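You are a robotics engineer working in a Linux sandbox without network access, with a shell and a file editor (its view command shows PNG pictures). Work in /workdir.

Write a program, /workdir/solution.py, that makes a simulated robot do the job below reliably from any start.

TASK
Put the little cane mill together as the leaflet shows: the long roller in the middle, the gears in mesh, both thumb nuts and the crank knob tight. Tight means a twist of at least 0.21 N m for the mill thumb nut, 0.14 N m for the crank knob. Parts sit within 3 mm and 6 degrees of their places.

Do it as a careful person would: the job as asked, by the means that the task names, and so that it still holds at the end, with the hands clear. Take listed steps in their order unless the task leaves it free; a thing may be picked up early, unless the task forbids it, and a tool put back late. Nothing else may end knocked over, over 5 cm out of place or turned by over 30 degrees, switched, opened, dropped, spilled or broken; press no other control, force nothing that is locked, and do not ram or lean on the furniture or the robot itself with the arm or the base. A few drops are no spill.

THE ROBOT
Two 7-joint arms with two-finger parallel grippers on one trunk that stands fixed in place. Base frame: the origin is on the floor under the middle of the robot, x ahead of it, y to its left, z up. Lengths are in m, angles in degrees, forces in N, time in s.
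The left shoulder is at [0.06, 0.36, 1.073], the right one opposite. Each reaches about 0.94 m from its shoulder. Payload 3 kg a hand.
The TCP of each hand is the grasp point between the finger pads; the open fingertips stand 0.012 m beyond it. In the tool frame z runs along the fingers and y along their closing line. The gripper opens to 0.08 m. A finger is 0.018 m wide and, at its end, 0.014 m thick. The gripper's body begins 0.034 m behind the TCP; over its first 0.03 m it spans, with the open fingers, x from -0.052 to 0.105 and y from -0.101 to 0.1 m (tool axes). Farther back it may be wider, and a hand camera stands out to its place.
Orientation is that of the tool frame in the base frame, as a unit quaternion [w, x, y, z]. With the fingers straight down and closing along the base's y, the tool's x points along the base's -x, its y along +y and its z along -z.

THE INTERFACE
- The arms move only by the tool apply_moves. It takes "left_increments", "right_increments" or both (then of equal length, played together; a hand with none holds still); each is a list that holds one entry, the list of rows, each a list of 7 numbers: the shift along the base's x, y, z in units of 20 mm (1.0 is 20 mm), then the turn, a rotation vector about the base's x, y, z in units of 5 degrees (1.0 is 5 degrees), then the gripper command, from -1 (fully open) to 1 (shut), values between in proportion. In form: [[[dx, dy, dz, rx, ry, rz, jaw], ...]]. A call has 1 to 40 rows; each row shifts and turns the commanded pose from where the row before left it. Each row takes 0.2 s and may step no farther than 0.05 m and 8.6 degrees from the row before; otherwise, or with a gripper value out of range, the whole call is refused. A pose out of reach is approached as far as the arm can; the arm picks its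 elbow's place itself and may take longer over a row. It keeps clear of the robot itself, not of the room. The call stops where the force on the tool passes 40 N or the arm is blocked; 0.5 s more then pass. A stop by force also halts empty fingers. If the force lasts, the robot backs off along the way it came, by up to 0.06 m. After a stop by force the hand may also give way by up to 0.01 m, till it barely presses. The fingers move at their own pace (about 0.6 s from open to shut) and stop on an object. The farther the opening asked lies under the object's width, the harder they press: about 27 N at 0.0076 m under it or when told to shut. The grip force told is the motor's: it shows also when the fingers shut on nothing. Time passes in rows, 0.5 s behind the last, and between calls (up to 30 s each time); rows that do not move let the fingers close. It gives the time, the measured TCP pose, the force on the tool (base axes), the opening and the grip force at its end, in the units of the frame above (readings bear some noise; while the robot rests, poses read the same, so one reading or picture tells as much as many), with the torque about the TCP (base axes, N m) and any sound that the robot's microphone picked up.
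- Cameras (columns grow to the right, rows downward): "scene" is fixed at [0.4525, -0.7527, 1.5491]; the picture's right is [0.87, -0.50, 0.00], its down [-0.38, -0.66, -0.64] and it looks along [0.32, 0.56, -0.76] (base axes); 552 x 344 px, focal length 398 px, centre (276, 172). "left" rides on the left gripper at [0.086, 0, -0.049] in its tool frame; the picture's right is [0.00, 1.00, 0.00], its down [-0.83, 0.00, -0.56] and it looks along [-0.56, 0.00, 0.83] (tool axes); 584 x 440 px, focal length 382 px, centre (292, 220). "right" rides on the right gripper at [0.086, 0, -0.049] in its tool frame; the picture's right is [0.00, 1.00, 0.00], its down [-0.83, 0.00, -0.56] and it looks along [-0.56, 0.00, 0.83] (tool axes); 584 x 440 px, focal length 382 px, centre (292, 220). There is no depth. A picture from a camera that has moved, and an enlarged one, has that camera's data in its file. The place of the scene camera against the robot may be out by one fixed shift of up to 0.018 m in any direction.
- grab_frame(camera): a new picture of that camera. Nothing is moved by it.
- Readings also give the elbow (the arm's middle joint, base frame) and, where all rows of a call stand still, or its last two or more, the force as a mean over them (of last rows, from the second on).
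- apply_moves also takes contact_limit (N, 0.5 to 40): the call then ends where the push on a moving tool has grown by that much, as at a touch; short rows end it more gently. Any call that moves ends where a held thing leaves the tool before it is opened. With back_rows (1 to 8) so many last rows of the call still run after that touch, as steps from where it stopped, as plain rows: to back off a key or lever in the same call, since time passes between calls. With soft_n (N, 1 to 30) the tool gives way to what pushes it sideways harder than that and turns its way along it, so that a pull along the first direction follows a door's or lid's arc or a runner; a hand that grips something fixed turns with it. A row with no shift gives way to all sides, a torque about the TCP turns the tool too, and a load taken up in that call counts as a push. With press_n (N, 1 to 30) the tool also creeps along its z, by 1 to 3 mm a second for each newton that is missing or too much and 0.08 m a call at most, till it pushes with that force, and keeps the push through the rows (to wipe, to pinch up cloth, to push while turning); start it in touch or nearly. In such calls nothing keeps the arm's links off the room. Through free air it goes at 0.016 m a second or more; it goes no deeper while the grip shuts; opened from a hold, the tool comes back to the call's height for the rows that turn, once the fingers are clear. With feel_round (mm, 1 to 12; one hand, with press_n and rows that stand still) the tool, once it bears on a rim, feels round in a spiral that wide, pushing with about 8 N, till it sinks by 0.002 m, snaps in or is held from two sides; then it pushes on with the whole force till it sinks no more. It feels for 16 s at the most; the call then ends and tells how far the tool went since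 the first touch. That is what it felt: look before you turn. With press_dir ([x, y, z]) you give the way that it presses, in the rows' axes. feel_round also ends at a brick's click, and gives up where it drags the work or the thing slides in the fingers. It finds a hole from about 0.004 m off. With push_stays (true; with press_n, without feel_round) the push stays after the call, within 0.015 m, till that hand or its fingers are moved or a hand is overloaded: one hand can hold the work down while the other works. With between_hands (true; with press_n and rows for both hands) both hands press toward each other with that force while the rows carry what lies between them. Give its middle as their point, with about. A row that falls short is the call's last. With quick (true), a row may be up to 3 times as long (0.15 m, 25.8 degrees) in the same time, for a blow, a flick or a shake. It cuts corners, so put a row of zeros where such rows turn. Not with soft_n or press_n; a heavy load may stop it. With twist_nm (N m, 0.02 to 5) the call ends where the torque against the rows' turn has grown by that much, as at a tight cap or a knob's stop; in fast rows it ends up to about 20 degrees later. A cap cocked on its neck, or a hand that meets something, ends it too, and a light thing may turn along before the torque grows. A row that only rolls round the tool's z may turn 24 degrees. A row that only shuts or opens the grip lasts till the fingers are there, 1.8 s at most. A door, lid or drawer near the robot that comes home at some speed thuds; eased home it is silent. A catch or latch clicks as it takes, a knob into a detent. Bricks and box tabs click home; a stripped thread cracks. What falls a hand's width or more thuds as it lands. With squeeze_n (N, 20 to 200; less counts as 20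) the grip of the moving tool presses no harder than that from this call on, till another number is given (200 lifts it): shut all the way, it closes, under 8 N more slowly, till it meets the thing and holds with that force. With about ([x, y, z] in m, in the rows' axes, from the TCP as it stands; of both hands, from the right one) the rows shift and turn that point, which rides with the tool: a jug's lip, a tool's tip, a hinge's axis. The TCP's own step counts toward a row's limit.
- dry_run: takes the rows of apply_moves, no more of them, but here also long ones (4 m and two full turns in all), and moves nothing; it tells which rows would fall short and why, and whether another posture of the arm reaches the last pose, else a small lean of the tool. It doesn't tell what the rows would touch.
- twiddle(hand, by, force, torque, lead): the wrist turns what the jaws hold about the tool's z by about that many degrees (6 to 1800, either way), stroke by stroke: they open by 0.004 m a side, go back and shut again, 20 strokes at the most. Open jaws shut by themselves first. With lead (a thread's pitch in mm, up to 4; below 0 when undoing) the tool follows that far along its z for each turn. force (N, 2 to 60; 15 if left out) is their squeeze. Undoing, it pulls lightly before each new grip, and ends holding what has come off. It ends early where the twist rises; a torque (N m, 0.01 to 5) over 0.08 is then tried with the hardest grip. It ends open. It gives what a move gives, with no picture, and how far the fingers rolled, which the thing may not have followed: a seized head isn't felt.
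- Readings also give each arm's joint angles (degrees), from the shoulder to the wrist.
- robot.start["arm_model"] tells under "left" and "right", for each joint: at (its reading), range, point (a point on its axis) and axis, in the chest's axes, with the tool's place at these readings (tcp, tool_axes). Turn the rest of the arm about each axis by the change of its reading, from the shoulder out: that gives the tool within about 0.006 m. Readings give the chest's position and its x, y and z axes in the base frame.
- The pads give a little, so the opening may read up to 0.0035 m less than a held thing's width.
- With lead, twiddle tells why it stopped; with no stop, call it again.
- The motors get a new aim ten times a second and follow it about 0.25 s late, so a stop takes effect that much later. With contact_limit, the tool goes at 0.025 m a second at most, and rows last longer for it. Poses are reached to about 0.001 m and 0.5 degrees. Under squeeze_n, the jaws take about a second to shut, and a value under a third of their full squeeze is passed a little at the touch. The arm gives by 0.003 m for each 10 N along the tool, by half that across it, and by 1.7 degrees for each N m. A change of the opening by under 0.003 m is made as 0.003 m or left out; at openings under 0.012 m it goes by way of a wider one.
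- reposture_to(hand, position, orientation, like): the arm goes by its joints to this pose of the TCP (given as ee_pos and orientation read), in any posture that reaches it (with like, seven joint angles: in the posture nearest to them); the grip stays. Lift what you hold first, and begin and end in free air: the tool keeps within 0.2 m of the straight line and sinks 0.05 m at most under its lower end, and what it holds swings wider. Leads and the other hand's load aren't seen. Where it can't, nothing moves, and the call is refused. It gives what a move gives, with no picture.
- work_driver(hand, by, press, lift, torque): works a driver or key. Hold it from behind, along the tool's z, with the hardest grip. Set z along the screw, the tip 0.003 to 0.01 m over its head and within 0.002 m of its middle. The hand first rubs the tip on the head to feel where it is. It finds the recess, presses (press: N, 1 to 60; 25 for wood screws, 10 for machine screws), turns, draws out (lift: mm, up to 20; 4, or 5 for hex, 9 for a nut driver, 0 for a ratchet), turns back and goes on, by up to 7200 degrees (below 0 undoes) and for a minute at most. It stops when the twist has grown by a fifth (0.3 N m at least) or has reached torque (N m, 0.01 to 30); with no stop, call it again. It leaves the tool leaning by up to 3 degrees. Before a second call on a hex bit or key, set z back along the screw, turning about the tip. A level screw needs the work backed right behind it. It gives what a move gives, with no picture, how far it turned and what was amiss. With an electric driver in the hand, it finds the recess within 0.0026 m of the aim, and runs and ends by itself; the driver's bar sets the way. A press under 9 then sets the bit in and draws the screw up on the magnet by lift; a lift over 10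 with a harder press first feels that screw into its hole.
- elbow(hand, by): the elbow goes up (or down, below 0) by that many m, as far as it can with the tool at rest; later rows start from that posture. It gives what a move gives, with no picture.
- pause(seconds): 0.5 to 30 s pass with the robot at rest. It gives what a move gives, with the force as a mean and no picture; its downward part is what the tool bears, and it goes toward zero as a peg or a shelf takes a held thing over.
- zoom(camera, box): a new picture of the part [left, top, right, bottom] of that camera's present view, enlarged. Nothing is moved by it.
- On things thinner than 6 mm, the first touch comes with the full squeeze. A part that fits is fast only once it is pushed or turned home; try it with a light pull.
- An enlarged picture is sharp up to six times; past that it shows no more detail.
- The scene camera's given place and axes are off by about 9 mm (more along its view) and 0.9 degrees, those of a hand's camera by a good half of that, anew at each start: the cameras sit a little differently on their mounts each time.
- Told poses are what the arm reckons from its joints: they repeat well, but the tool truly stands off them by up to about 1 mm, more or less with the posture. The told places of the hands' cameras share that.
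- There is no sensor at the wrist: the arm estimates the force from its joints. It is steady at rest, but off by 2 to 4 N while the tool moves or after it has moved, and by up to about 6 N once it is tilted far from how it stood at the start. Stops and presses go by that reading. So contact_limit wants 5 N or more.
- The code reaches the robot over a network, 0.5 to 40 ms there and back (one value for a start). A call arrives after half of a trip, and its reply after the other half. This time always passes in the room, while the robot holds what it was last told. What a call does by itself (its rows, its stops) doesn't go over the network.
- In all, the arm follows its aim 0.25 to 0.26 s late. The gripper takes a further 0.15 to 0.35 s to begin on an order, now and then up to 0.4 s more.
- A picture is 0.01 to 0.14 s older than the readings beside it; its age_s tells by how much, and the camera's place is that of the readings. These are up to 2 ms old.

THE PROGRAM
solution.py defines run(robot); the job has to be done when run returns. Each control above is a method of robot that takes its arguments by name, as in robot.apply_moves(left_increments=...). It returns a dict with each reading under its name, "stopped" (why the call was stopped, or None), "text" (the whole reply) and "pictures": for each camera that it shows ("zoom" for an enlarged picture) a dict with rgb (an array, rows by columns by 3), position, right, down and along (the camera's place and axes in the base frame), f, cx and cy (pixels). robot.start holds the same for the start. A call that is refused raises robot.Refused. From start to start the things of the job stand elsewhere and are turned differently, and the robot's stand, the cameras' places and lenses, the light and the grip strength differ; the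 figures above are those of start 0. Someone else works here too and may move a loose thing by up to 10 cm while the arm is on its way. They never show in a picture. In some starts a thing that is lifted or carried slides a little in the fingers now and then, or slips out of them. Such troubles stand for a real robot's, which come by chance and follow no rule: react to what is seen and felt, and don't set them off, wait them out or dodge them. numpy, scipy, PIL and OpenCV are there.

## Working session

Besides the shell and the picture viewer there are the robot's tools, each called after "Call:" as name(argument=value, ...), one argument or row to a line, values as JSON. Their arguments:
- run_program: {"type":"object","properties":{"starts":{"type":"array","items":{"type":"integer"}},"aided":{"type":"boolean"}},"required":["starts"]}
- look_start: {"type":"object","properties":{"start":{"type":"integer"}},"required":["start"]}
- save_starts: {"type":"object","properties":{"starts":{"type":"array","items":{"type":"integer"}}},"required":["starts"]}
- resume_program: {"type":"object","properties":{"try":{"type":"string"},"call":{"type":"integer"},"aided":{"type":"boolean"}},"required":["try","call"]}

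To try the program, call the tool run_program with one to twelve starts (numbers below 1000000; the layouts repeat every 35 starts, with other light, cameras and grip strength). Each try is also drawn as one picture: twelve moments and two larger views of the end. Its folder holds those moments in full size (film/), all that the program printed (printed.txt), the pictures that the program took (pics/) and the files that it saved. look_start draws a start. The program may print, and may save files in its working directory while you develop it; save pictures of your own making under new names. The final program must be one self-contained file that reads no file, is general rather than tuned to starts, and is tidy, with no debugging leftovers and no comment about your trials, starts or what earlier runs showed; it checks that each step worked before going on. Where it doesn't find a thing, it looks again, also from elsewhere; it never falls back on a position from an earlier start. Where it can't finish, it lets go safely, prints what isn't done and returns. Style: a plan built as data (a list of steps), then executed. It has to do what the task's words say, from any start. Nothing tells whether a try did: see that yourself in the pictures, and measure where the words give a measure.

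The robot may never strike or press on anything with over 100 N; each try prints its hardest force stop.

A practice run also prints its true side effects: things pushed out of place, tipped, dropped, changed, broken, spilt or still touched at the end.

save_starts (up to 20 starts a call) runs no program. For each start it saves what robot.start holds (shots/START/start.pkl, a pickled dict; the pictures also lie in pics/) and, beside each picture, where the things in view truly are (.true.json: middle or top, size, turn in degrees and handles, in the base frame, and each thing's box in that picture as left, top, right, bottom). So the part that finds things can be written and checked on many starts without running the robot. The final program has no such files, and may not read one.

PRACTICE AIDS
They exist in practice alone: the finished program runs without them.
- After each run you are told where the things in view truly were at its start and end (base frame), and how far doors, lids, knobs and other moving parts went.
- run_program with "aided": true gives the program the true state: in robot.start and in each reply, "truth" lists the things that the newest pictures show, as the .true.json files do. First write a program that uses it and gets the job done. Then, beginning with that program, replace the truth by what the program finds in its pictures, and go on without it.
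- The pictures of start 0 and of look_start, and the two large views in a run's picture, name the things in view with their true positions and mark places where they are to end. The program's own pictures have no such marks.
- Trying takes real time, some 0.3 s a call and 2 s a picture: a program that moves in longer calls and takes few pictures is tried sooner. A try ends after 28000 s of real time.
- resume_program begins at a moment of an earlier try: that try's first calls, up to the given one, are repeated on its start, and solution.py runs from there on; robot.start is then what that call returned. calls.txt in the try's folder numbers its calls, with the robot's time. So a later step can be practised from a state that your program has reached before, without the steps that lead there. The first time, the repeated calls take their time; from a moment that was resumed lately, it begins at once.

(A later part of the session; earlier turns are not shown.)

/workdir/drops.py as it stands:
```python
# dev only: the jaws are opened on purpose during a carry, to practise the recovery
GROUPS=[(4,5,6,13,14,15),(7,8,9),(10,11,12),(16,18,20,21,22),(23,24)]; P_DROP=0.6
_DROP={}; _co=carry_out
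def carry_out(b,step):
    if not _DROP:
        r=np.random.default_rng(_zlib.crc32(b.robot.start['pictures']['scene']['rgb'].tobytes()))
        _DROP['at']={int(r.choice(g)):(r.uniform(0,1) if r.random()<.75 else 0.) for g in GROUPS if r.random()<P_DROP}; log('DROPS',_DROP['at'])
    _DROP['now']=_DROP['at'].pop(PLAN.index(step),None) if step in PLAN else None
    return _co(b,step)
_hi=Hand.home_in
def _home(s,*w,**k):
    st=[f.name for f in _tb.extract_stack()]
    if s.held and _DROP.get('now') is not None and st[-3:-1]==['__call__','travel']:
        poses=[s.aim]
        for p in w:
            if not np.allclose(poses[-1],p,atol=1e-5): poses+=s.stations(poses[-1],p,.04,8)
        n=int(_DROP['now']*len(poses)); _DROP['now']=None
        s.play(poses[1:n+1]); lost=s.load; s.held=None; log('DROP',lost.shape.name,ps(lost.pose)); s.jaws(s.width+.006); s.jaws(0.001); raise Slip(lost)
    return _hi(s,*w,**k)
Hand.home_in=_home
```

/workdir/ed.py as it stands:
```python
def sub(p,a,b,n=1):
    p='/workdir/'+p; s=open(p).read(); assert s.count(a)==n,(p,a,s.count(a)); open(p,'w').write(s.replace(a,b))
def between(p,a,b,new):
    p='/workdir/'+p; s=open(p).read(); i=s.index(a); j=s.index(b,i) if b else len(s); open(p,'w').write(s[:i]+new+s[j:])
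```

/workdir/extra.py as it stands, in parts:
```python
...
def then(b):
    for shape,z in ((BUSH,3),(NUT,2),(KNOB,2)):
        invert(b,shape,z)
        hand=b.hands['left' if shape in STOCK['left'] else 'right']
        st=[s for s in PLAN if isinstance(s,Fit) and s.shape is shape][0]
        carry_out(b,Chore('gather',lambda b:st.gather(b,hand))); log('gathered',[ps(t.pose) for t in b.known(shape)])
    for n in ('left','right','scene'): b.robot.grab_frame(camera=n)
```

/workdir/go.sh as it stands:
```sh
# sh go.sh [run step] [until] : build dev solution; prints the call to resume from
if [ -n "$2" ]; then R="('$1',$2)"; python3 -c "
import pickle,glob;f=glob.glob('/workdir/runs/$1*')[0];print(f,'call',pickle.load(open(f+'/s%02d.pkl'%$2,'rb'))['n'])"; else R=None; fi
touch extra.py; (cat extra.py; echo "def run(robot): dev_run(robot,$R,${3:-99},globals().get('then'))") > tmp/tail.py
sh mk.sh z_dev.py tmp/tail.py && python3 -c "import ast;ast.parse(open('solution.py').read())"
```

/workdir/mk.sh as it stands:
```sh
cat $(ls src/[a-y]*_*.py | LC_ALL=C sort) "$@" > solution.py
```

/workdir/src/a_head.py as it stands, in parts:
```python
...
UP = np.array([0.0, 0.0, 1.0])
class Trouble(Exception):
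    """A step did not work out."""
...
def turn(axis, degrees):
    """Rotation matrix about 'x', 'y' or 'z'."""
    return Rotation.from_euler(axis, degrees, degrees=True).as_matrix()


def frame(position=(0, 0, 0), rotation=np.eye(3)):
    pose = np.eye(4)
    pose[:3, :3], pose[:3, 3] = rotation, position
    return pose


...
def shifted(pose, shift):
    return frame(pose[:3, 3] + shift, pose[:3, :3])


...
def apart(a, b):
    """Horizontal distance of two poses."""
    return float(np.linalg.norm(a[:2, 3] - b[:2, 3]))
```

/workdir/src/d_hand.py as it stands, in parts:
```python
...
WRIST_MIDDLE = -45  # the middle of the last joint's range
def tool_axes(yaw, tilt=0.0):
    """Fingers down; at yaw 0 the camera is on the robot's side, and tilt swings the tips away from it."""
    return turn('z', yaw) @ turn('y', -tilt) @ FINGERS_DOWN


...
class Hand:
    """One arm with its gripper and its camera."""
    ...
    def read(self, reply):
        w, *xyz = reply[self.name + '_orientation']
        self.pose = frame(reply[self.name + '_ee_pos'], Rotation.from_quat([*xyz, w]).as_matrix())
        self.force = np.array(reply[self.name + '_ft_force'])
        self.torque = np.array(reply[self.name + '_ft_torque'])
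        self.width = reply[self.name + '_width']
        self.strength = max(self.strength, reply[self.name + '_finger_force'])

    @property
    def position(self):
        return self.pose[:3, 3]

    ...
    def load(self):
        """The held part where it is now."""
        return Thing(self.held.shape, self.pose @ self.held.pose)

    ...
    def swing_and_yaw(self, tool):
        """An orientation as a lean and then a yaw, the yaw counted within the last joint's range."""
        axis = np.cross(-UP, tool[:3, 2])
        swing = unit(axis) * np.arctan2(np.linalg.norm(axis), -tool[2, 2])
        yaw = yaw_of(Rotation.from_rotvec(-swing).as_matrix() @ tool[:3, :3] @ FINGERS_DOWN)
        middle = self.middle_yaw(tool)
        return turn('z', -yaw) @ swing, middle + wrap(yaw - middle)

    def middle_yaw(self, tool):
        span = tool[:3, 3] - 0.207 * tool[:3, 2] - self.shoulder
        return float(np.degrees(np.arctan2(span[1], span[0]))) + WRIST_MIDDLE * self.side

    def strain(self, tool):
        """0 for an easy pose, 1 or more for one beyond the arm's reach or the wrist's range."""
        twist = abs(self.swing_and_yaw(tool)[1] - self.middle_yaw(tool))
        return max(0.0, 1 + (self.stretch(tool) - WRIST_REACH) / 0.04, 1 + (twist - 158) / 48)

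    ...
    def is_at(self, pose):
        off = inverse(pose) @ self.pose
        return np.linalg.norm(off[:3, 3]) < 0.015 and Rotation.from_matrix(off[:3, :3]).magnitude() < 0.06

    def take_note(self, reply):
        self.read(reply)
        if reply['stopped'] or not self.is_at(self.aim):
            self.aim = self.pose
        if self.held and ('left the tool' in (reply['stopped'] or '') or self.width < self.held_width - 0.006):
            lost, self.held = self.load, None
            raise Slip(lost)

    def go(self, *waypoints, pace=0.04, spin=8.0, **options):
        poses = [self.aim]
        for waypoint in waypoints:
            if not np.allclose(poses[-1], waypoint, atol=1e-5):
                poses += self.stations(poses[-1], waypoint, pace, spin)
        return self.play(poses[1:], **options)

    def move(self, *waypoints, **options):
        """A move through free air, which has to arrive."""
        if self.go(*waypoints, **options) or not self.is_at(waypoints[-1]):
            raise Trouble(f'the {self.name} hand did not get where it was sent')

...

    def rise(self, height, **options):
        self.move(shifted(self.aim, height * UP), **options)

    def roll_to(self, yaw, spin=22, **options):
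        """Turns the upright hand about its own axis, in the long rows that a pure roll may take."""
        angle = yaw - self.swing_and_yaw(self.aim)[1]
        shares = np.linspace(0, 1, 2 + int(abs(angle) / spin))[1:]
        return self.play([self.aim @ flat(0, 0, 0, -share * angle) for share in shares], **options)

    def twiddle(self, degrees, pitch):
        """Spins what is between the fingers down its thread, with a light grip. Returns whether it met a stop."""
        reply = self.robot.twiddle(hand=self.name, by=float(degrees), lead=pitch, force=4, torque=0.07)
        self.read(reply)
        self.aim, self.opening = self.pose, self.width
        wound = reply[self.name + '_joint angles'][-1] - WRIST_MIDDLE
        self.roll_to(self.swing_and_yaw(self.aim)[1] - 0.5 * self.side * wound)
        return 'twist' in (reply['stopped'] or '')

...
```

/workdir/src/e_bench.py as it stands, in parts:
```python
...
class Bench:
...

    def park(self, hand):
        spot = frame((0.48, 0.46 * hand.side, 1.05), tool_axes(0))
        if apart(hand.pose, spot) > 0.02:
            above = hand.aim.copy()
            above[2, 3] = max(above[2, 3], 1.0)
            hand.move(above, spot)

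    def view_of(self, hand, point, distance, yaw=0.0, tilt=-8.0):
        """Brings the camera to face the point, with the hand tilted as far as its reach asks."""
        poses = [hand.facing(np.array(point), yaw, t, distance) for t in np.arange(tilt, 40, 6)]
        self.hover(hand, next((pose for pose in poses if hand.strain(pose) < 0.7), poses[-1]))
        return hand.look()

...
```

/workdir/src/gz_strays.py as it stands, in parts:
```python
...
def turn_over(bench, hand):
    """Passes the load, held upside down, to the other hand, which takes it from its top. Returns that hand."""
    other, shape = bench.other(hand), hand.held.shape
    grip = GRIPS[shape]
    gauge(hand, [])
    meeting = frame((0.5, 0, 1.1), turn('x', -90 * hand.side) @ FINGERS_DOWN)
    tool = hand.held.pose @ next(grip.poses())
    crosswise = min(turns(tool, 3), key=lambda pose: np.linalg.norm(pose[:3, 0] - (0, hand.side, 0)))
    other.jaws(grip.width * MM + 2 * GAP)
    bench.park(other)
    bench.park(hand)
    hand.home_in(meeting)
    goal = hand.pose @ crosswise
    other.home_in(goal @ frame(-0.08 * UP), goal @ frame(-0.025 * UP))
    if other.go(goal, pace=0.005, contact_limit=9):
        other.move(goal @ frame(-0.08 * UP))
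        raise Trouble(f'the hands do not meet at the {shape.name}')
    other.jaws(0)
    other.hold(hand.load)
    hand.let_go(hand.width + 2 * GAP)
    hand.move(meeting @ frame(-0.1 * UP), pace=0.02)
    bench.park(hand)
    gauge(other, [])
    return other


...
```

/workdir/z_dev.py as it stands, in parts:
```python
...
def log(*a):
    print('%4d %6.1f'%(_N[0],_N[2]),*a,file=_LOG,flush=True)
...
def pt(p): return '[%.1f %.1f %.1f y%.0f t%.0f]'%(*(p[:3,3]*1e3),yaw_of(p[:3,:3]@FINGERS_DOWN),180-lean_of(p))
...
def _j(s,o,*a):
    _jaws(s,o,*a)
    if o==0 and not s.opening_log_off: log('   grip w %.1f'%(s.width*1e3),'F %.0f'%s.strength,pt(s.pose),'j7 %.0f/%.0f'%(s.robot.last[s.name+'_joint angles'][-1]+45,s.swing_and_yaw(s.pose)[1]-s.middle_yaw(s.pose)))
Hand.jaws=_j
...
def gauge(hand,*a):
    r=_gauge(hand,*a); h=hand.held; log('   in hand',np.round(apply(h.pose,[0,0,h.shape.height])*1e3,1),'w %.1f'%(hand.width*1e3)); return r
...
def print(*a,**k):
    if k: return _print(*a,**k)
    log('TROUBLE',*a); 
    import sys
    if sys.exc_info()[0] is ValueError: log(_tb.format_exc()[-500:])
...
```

View /workdir/runs/047_start19/film.png

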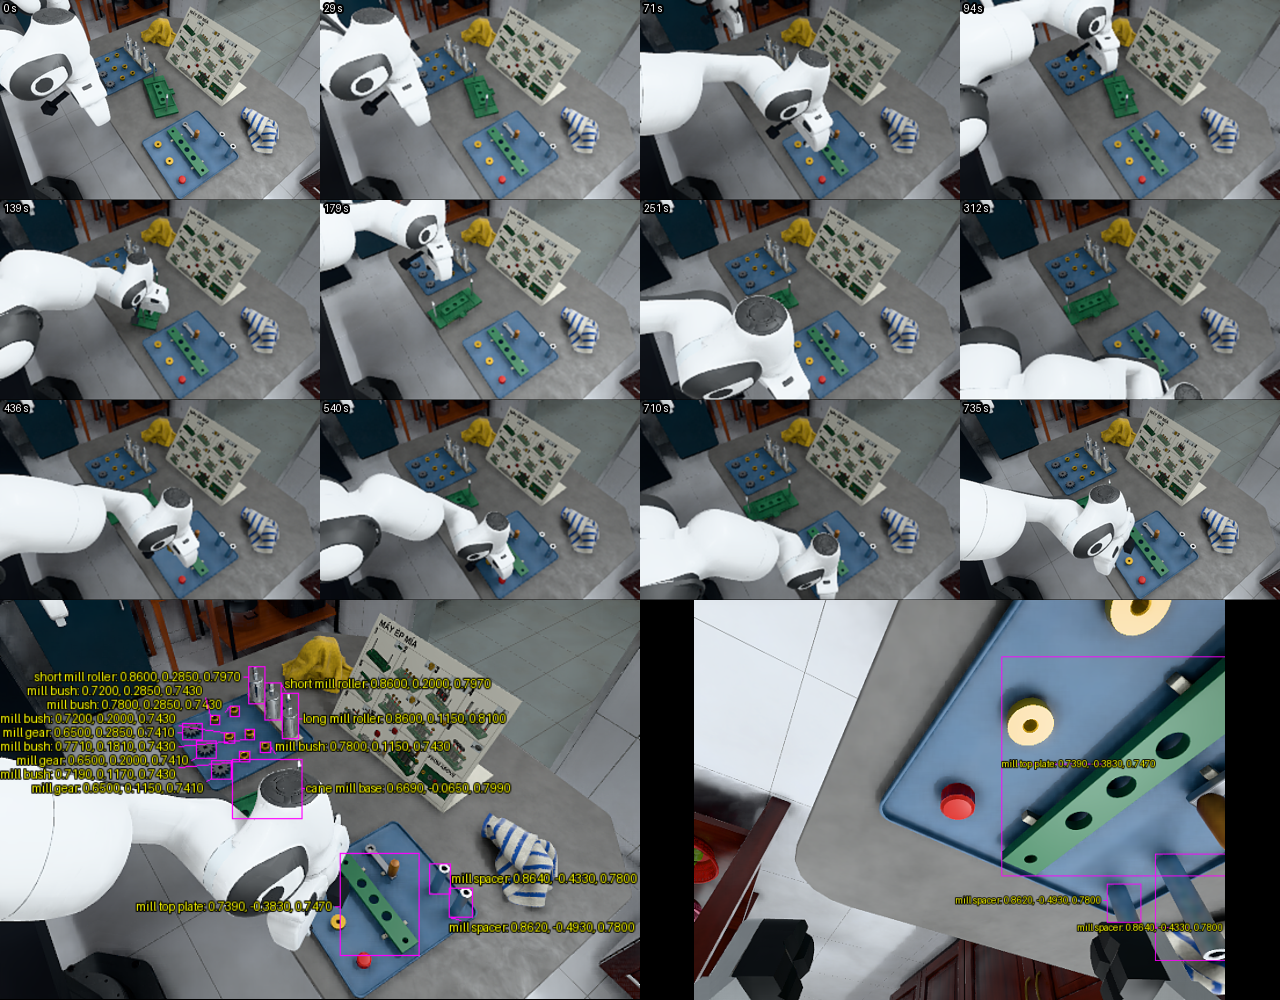

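```bash
cd /workdir && sed -n 246,275p runs/047_start19/calls.txt | cut -c1-260; awk '$1>=245 && $1<=292' runs/047_start19/log.txt | cut -c1-200; ls runs/047_start19 | grep -v "^o0" | head -20
```

```text
246 352.9 s apply_moves
247 354.4 s apply_moves
248 355.7 s apply_moves
249 357.4 s apply_moves
250 358.1 s apply_moves
251 358.8 s apply_moves
252 358.8 s grab_frame
253 361.9 s zoom
254 363.6 s zoom
255 368.3 s apply_moves
256 369.0 s apply_moves
257 369.7 s apply_moves
258 369.7 s zoom
259 371.8 s apply_moves
260 376.3 s apply_moves
261 377.0 s apply_moves
262 377.9 s apply_moves
263 378.7 s apply_moves
264 379.8 s apply_moves
265 380.5 s apply_moves
266 381.2 s apply_moves
267 382.1 s apply_moves
268 382.8 s apply_moves
269 384.1 s apply_moves
270 384.8 s apply_moves
271 385.5 s apply_moves
272 386.6 s apply_moves
273 387.3 s apply_moves
274 388.4 s apply_moves
275 391.8 s apply_moves
 245  351.5    lower short 0.1 dxy [ 0.3 -0.3] dF [ 0.1 -0.1  0.4] [721.1 115.5 758.0 y-30 t3]
 253  358.8    ranked 1 5 -> [('[718.9 117.7 734.7 y1.8 l0.1]', '4.3'), ('[718.9 117.7 734.7 y0.2 l0.1]', '4.3')]
 260  376.3 TROUBLE gather: the left hand did not get where it was sent
 265  380.5 TROUBLE gather: the left hand did not get where it was sent
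 270  384.8 TROUBLE gather: the left hand did not get where it was sent
 286  406.6    ranked 1 4 -> [('[719.2 116.9 734.8 y0.3 l0.2]', '4.0'), ('[719.2 116.9 734.7 y0.4 l0.2]', '3.9')]
 291  415.8    ranked 2 2 -> [('[719.6 116.8 733.4 y1.6 l0.2]', '10.6'), ('[719.6 116.8 733.4 y-3.1 l0.2]', '10.6')]
 291  415.8    found bush [719.6 116.8 733.4 y1.6 l0.0] real 191
 291  415.8 gathered ['[778.7 116.3 735.0 y1.4 l0.0]', '[779.1 285.5 734.8 y-1.1 l0.0]', '[769.8 181.9 735.1 y-4.4 l0.0]', '[719.2 200.8 735.0 y1.2 l0.0]', '[719.5 285.5 734.7 y2.9 l0.0]', '[719.6 116
calls.txt
film
film.png
fits.pkl
log.txt
pics
printed.txt
s04.pkl
solution.py
start.pkl
```

```bash
cd /workdir && cat >> z_dev.py <<'E'
_mv=Hand.move
def _move(s,*w,**k):
    p0=s.pose
    try: _mv(s,*w,**k)
    except Slip: raise
    except Trouble:
        log('   short of',pt(w[-1]),'strain %.2f'%s.strain(w[-1]),'from',pt(p0),'at',pt(s.pose),np.round(s.robot.last[s.name+'_joint angles']),[f.name for f in _tb.extract_stack()][-6:-1],' | '.join(l for l in s.robot.last['text'].split('\n') if not l.strip().startswith(('left_','right_','t:','chest')))[:300]); raise
Hand.move=_move
E
sed -i 's/for shape,z in ((BUSH,3),(NUT,2),(KNOB,2)):/for shape,z in ((BUSH,3),):/' extra.py; sh go.sh 042_start19 4 4; python3 -c "
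import pickle;s=pickle.load(open('runs/042_start19/start.pkl','rb'));print(s['arm_model']['left']['range'],s['arm_model']['right']['range'],s['left_joint angles'],s['right_joint angles'])"
```

```text
/workdir/runs/042_start19 call 168
[[-164.0, 164.0], [-99.0, 99.0], [-164.0, 164.0], [6.0, 174.0], [-164.0, 164.0], [-33.0, 179.0], [-209.0, 119.0]] [[-164.0, 164.0], [-99.0, 99.0], [-164.0, 164.0], [6.0, 174.0], [-164.0, 164.0], [-33.0, 179.0], [-209.0, 119.0]] [4.6, 2.7, 1.2, 130.2, -0.1, 47.1, 5.9] [9.4, -18.7, 8.3, 137.6, 3.1, 61.0, 15.9]
```

Call:
resume_program(
  try="042_start19",
  call=168,
)

```text
start 19: the program ran to its end; ended at 409 s after 120 calls; force stops 0; side effects: none; picture: runs/048_start19/film.png
truly, at the start (base frame, m): cane mill base middle [0.824, -0.087, 0.799], turned 72.0 degrees; mill bush middle [0.78, 0.285, 0.743], turned -90.0 degrees; mill bush middle [0.72, 0.285, 0.743], turned -90.0 degrees; short mill roller middle [0.86, 0.285, 0.797], turned -90.0 degrees; mill gear middle [0.65, 0.285, 0.741], turned -90.0 degrees; mill bush middle [0.771, 0.181, 0.743], turned 95.0 degrees; mill bush middle [0.72, 0.2, 0.743], turned -90.0 degrees; long mill roller middle [0.86, 0.115, 0.81], turned -90.0 degrees; mill gear middle [0.65, 0.2, 0.741], turned -90.0 degrees; mill bush middle [0.78, 0.115, 0.743], turned -90.0 degrees; mill bush middle [0.72, 0.115, 0.743], turned -90.0 degrees; short mill roller middle [0.86, 0.2, 0.797], turned -90.0 degrees; mill gear middle [0.65, 0.115, 0.741], turned -90.0 degrees; mill spacer middle [0.864, -0.433, 0.78], turned -92.0 degrees; mill spacer middle [0.862, -0.493, 0.78], turned -92.0 degrees; mill top plate middle [0.739, -0.383, 0.747], turned -92.0 degrees
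truly, at the end (base frame, m): cane mill base middle [0.669, -0.065, 0.799], turned -6.0 degrees; mill bush middle [0.78, 0.285, 0.743], turned -90.0 degrees; mill bush middle [0.72, 0.285, 0.743], turned -90.0 degrees; short mill roller middle [0.86, 0.285, 0.797], turned -90.0 degrees; mill gear middle [0.65, 0.285, 0.741], turned -90.0 degrees; mill bush middle [0.771, 0.181, 0.743], turned 95.0 degrees; mill bush middle [0.72, 0.2, 0.743], turned -90.0 degrees; long mill roller middle [0.86, 0.115, 0.81], turned -90.0 degrees; mill gear middle [0.65, 0.2, 0.741], turned -90.0 degrees; mill bush middle [0.78, 0.115, 0.743], turned -90.0 degrees; mill bush middle [0.719, 0.117, 0.743], turned 74.0 degrees; short mill roller middle [0.86, 0.2, 0.797], turned -90.0 degrees; mill gear middle [0.65, 0.115, 0.741], turned -90.0 degrees; mill spacer middle [0.864, -0.433, 0.78], turned -92.0 degrees; mill spacer middle [0.862, -0.493, 0.78], turned -92.0 degrees; mill top plate middle [0.739, -0.383, 0.747], turned -92.0 degrees
```

```bash
cd /workdir && grep -v "   fit \|ranked" runs/048_start19/log.txt | cut -c1-520 | tail -12
```

```text
 222  309.6    grip w 24.9 F 21 [631.2 -609.4 743.4 y-33 t2] j7 47/-54
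 224  310.9    in hand [ 0.7  0.2 14.2] w 24.9
 234  328.2    grip w 24.6 F 22 [499.3 19.7 1099.9 y128 t91] j7 -67/-29
 239  335.0    in hand [ 0.7 -0.3  5.9] w 24.6
 239  335.0    set down left from [499.3 19.7 1099.9 y128 t91] to [718.5 116.5 734.1 y-149.9 l2.5] [720.3 116.1 758.0 y-30 t3] 0.0
 243  346.2    lower short -0.4 dxy [0.3 0.2] dF [0.2 0.1 0.5] [720.6 116.3 757.6 y-30 t3]
 258  368.8    short of [756.7 51.4 969.6 y70 t8] strain 0.56 from [669.5 200.7 913.6 y-60 t8] at [752.6 56.5 968.1 y66 t8] [164. -80. -91.  62. -74.  91. 113.] ['search', 'view_of', 'hover', 'travel', 'home_in'] left hand out of reach, approached as far as the arm can: row 18 (row 18: joint 1 at its end (1 is at the shoulder); short by 0.004 m and 3.0 degrees) | left joints allow a turn about the tool's z of: [320.0, 0.0]
 258  368.8 TROUBLE gather: the left hand did not get where it was sent
 263  372.9    short of [480.0 460.0 1050.0 y0 t0] strain 0.00 from [752.5 57.1 975.9 y66 t8] at [752.5 59.4 983.0 y66 t8] [164. -77. -92.  62. -71.  91. 112.] ['find_base', 'view_of', 'hover', 'travel', 'park'] left hand out of reach, approached as far as the arm can: row 1 (row 1: joint 1 at its end (1 is at the shoulder); short by 0.017 m and 0.0 degrees) | left joints allow a turn about the tool's z of: [320.0, 0.0]
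 263  372.9 TROUBLE gather: the left hand did not get where it was sent
 285  408.1    found bush [719.1 117.1 733.9 y0.5 l0.0] real 131
 285  408.1 gathered ['[778.7 116.3 735.0 y1.4 l0.0]', '[779.1 285.5 734.8 y-1.1 l0.0]', '[769.8 181.9 735.1 y-4.4 l0.0]', '[719.2 200.8 735.0 y1.2 l0.0]', '[719.5 285.5 734.7 y2.9 l0.0]', '[719.1 117.1 733.9 y0.5 l0.0]']
```

```bash
cd /workdir && python3 - <<'E'
from ed import *
p='src/d_hand.py'
sub(p,"""        self.width = reply[self.name + '_width']
""","""        self.width = reply[self.name + '_width']
        self.joints = reply[self.name + '_joint angles']
""")
sub(p,"""        wound = reply[self.name + '_joint angles'][-1] - WRIST_MIDDLE
        self.roll_to(self.swing_and_yaw(self.aim)[1] - 0.5 * self.side * wound)
""","""        self.roll_to(self.swing_and_yaw(self.aim)[1] - 0.5 * self.side * (self.joints[-1] - WRIST_MIDDLE))
""")
sub(p,"""    def rise(self, height""","""    def unwind(self, goal):
        \"\"\"Goes to the goal by the joints, into the posture in which the arm began.\"\"\"
        *xyz, w = Rotation.from_matrix(goal[:3, :3]).as_quat().tolist()
        reply = self.robot.reposture_to(hand=self.name, position=goal[:3, 3].tolist(), orientation=[w, *xyz],
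                                        like=list(self.robot.start[self.name + '_joint angles']))
        self.aim = goal
        self.take_note(reply)

    def rise(self, height""")
p='src/e_bench.py'
between(p,"    def park(self, hand):","    def view_of(",'''    def park(self, hand):
        """Takes the hand out of the way, and straightens its arm out if that has wound itself up."""
        spot = frame((0.48, 0.46 * hand.side, 1.05), tool_axes(0))
        if apart(hand.pose, spot) > 0.02:
            hand.go(shifted(hand.aim, max(0.0, 1.0 - hand.position[2]) * UP), spot)
        if hand.position[2] > 0.96 and (abs(hand.joints[2]) > 30 or not hand.is_at(spot)):
            hand.unwind(spot)
        if not hand.is_at(spot):
            raise Trouble(f'the {hand.name} hand does not get out of the way')

''')
p='src/gz_strays.py'
sub(p,"""    gauge(other, [])
""","""    bench.park(other)
    gauge(other, [])
""")
p='z_dev.py'
sub(p,"'j7 %.0f/%.0f'%(s.robot.last[s.name+'_joint angles'][-1]+45,s.swing_and_yaw(s.pose)[1]-s.middle_yaw(s.pose))","'J',' '.join('%.0f'%j for j in s.joints)")
E
cat >> z_dev.py <<'E'
_uw=Hand.unwind
def _unwind(s,g):
    j=np.round(s.joints); _uw(s,g); log('   unwind',s.name,j,np.round(s.joints),pt(s.pose))
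Hand.unwind=_unwind
E
sh go.sh 042_start19 4 4
```

```text
/workdir/runs/042_start19 call 168
```

Call:
resume_program(
  try="042_start19",
  call=168,
)

```text
start 19: the program ran to its end; ended at 402 s after 113 calls; force stops 0; side effects: none; picture: runs/049_start19/film.png
truly, at the start (base frame, m): cane mill base middle [0.824, -0.087, 0.799], turned 72.0 degrees; mill bush middle [0.78, 0.285, 0.743], turned -90.0 degrees; mill bush middle [0.72, 0.285, 0.743], turned -90.0 degrees; short mill roller middle [0.86, 0.285, 0.797], turned -90.0 degrees; mill gear middle [0.65, 0.285, 0.741], turned -90.0 degrees; mill bush middle [0.771, 0.181, 0.743], turned 95.0 degrees; mill bush middle [0.72, 0.2, 0.743], turned -90.0 degrees; long mill roller middle [0.86, 0.115, 0.81], turned -90.0 degrees; mill gear middle [0.65, 0.2, 0.741], turned -90.0 degrees; mill bush middle [0.78, 0.115, 0.743], turned -90.0 degrees; mill bush middle [0.72, 0.115, 0.743], turned -90.0 degrees; short mill roller middle [0.86, 0.2, 0.797], turned -90.0 degrees; mill gear middle [0.65, 0.115, 0.741], turned -90.0 degrees; mill spacer middle [0.864, -0.433, 0.78], turned -92.0 degrees; mill spacer middle [0.862, -0.493, 0.78], turned -92.0 degrees; mill top plate middle [0.739, -0.383, 0.747], turned -92.0 degrees
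truly, at the end (base frame, m): cane mill base middle [0.669, -0.065, 0.799], turned -6.0 degrees; mill bush middle [0.78, 0.285, 0.743], turned -90.0 degrees; mill bush middle [0.72, 0.285, 0.743], turned -90.0 degrees; short mill roller middle [0.86, 0.285, 0.797], turned -90.0 degrees; mill gear middle [0.65, 0.285, 0.741], turned -90.0 degrees; mill bush middle [0.771, 0.181, 0.743], turned 95.0 degrees; mill bush middle [0.72, 0.2, 0.743], turned -90.0 degrees; long mill roller middle [0.86, 0.115, 0.81], turned -90.0 degrees; mill gear middle [0.65, 0.2, 0.741], turned -90.0 degrees; mill bush middle [0.78, 0.115, 0.743], turned -90.0 degrees; mill bush middle [0.719, 0.117, 0.743], turned 75.0 degrees; short mill roller middle [0.86, 0.2, 0.797], turned -90.0 degrees; mill gear middle [0.65, 0.115, 0.741], turned -90.0 degrees; mill spacer middle [0.864, -0.433, 0.78], turned -92.0 degrees; mill spacer middle [0.862, -0.493, 0.78], turned -92.0 degrees; mill top plate middle [0.739, -0.383, 0.747], turned -92.0 degrees
```

```bash
cd /workdir && grep -v "   fit \|ranked" runs/049_start19/log.txt | cut -c1-330 | tail -32
```

```text
 168    0.0 END real 0
 179  241.8    grip w 24.4 F 21 [719.6 115.5 757.8 y-14 t0] J 16 53 5 87 -6 41 9
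 182  244.4    in hand [-0.3 -0.2  6.2] w 24.4
 192  262.6    grip w 24.4 F 21 [500.2 -22.3 1100.5 y-27 t90] J 118 -82 -84 143 24 9 -104
 198  273.5    in hand [-1.7  0.2 17.6] w 24.4
 198  273.5 inverted place 10 [630.0 -608.4 747.2 y-120.0 l180.0]
 198  273.5    set down right from [478.7 -460.7 1050.9 y-0 t0] to [630.0 -608.4 747.2 y-120.0 l180.0] [628.0 -607.5 746.7 y-30 t2] 0
 202  283.2    lower short -1.5 dxy [ 0.2 -0.1] dF [0.7 0.8 7.9] [628.2 -607.6 745.2 y-30 t2]
 215  300.4    found bush [629.0 -607.5 747.4 y-179.9 l178.2] real 55
 216  300.4    ! dry_run {}  every row is in reach
 226  311.2    grip w 24.6 F 21 [629.8 -607.4 744.0 y-30 t2] J -22 43 -2 107 4 31 3
 228  312.5    in hand [ 0.4  0.2 15. ] w 24.6
 237  329.2    grip w 24.4 F 22 [499.1 21.3 1099.9 y162 t90] J 118 -81 -83 143 31 9 -110
 243  340.1    in hand [ 0.6 -0.   6.8] w 24.4
 243  340.1    set down left from [479.8 460.1 1050.3 y-0 t0] to [718.6 116.4 734.0 y-150.3 l1.6] [719.9 116.1 758.7 y-30 t3] 0.0
 247  350.6    lower short -0.2 dxy [0.3 0.5] dF [-0.3  1.5  2.5] [720.2 116.6 758.5 y-30 t3]
 278  400.1    found bush [719.5 117.3 733.0 y-1.2 l0.0] real 133
 278  400.1 gathered ['[778.7 116.3 735.0 y1.4 l0.0]', '[779.1 285.5 734.8 y-1.1 l0.0]', '[769.8 181.9 735.1 y-4.4 l0.0]', '[719.2 200.8 735.0 y1.2 l0.0]', '[719.5 285.5 734.7 y2.9 l0.0]', '[719.5 117.3 733.0 y-1.2 l0.0]']
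```

```bash
cd /workdir && cat > extra.py <<'E'
def then(b):
    for h in b.hands.values():
        b.park(h); log(h.name,np.round(h.joints))
    h=b.hands['left']; h.move(frame((0.5,0.02,1.1),turn('x',-90)@tool_axes(-90))); log(np.round(h.joints))
    h.go(frame((0.72,.12,.95),tool_axes(-30))); log(np.round(h.joints))
    h.go(frame((0.76,.05,.97),tool_axes(70,8))); log(np.round(h.joints))
    b.park(h); log(np.round(h.joints),pt(h.pose))
    h.unwind(frame((0.5,.4,1.05),tool_axes(20)));  h.move(frame((0.55,.3,1.0),tool_axes(0))); log(np.round(h.joints),pt(h.pose))
E
sh go.sh 042_start19 4 4
```

```text
/workdir/runs/042_start19 call 168
```

Call:
resume_program(
  try="042_start19",
  call=168,
)

```text
start 19: the program ran to its end; ended at 253 s after 8 calls; force stops 0; side effects: none; picture: runs/050_start19/film.png
truly, at the start (base frame, m): cane mill base middle [0.824, -0.087, 0.799], turned 72.0 degrees; mill bush middle [0.78, 0.285, 0.743], turned -90.0 degrees; mill bush middle [0.72, 0.285, 0.743], turned -90.0 degrees; short mill roller middle [0.86, 0.285, 0.797], turned -90.0 degrees; mill gear middle [0.65, 0.285, 0.741], turned -90.0 degrees; mill bush middle [0.771, 0.181, 0.743], turned 95.0 degrees; mill bush middle [0.72, 0.2, 0.743], turned -90.0 degrees; long mill roller middle [0.86, 0.115, 0.81], turned -90.0 degrees; mill gear middle [0.65, 0.2, 0.741], turned -90.0 degrees; mill bush middle [0.78, 0.115, 0.743], turned -90.0 degrees; mill bush middle [0.72, 0.115, 0.743], turned -90.0 degrees; short mill roller middle [0.86, 0.2, 0.797], turned -90.0 degrees; mill gear middle [0.65, 0.115, 0.741], turned -90.0 degrees; mill spacer middle [0.864, -0.433, 0.78], turned -92.0 degrees; mill spacer middle [0.862,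 -0.493, 0.78], turned -92.0 degrees; mill top plate middle [0.739, -0.383, 0.747], turned -92.0 degrees
truly, at the end (base frame, m): cane mill base middle [0.669, -0.065, 0.799], turned -6.0 degrees; mill bush middle [0.78, 0.285, 0.743], turned -90.0 degrees; mill bush middle [0.72, 0.285, 0.743], turned -90.0 degrees; short mill roller middle [0.86, 0.285, 0.797], turned -90.0 degrees; mill gear middle [0.65, 0.285, 0.741], turned -90.0 degrees; mill bush middle [0.771, 0.181, 0.743], turned 95.0 degrees; mill bush middle [0.72, 0.2, 0.743], turned -90.0 degrees; long mill roller middle [0.86, 0.115, 0.81], turned -90.0 degrees; mill gear middle [0.65, 0.2, 0.741], turned -90.0 degrees; mill bush middle [0.78, 0.115, 0.743], turned -90.0 degrees; mill bush middle [0.72, 0.115, 0.743], turned -90.0 degrees; short mill roller middle [0.86, 0.2, 0.797], turned -90.0 degrees; mill gear middle [0.65, 0.115, 0.741], turned -90.0 degrees; mill spacer middle [0.864, -0.433, 0.78], turned -92.0 degrees; mill spacer middle [0.862, -0.493, 0.78], turned -92.0 degrees; mill top plate middle [0.739, -0.383, 0.747], turned -92.0 degrees
```

```bash
cd /workdir && grep -v "   fit \|ranked" runs/050_start19/log.txt | cut -c1-400 | tail -32
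```

```text
 168    0.0 END real 0
 168    0.0 left [  5.   3.   1. 130.  -0.  47.   6.]
 169  230.8 right [ -2. -19. -11. 142.  -4.  57. -10.]
 170  235.4 [ 118.  -81.  -83.  143.   29.   10. -108.]
 171  238.9 [ 164.  -45. -132.   86.  -36.   65.    9.]
 172  242.4 [164. -79. -91.  68. -85.  94.  99.]
 174  249.0    ! reposture_to {'hand': 'left', 'position': [0.48, 0.46, 1.05], 'orientation': [0.0, 0.0, 1.0, 0.0], 'like': [4.6, 2.7, 1.2, 130.2, -0.1, 47.1, 5.9]}  
 174  249.0    unwind left [164. -79. -91.  68. -85.  94.  99.] [-16. -19.   3. 142.   1.  57. -14.] [479.9 459.2 1050.0 y0 t0]
 174  249.0 [-16. -19.   3. 142.   1.  57. -14.] [479.9 459.2 1050.0 y0 t0]
 175  250.4    ! reposture_to {'hand': 'left', 'position': [0.5, 0.4, 1.05], 'orientation': [0.0, -0.17364817766693033, 0.9848077530122081, 0.0], 'like': [4.6, 2.7, 1.2, 130.2, -0.1, 47.1, 5.9]}  
 175  250.4    unwind left [-16. -19.   3. 142.   1.  57. -14.] [ -1. -17.  -4. 140.  -1.  57.  16.] [499.6 398.9 1050.5 y20 t0]
 176  252.7 [  5.  -4.   2. 135.   0.  49.   7.] [549.8 300.9 999.9 y0 t0]
```

```bash
cd /workdir && python3 - <<'E'
import pickle,zlib
c=[zlib.crc32(pickle.load(open(f'runs/042_start{s}/start.pkl','rb'))['pictures']['scene']['rgb'].tobytes()) for s in (16,20,21,24)]
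s=open('drops.py').read().replace("if r.random()<P_DROP}","if r.random()<P_DROP and _zlib.crc32(b.robot.start['pictures']['scene']['rgb'].tobytes()) not in %s}"%c)
open('extra.py','w').write(s)
E
sh go.sh
```

```text
(no output)
```

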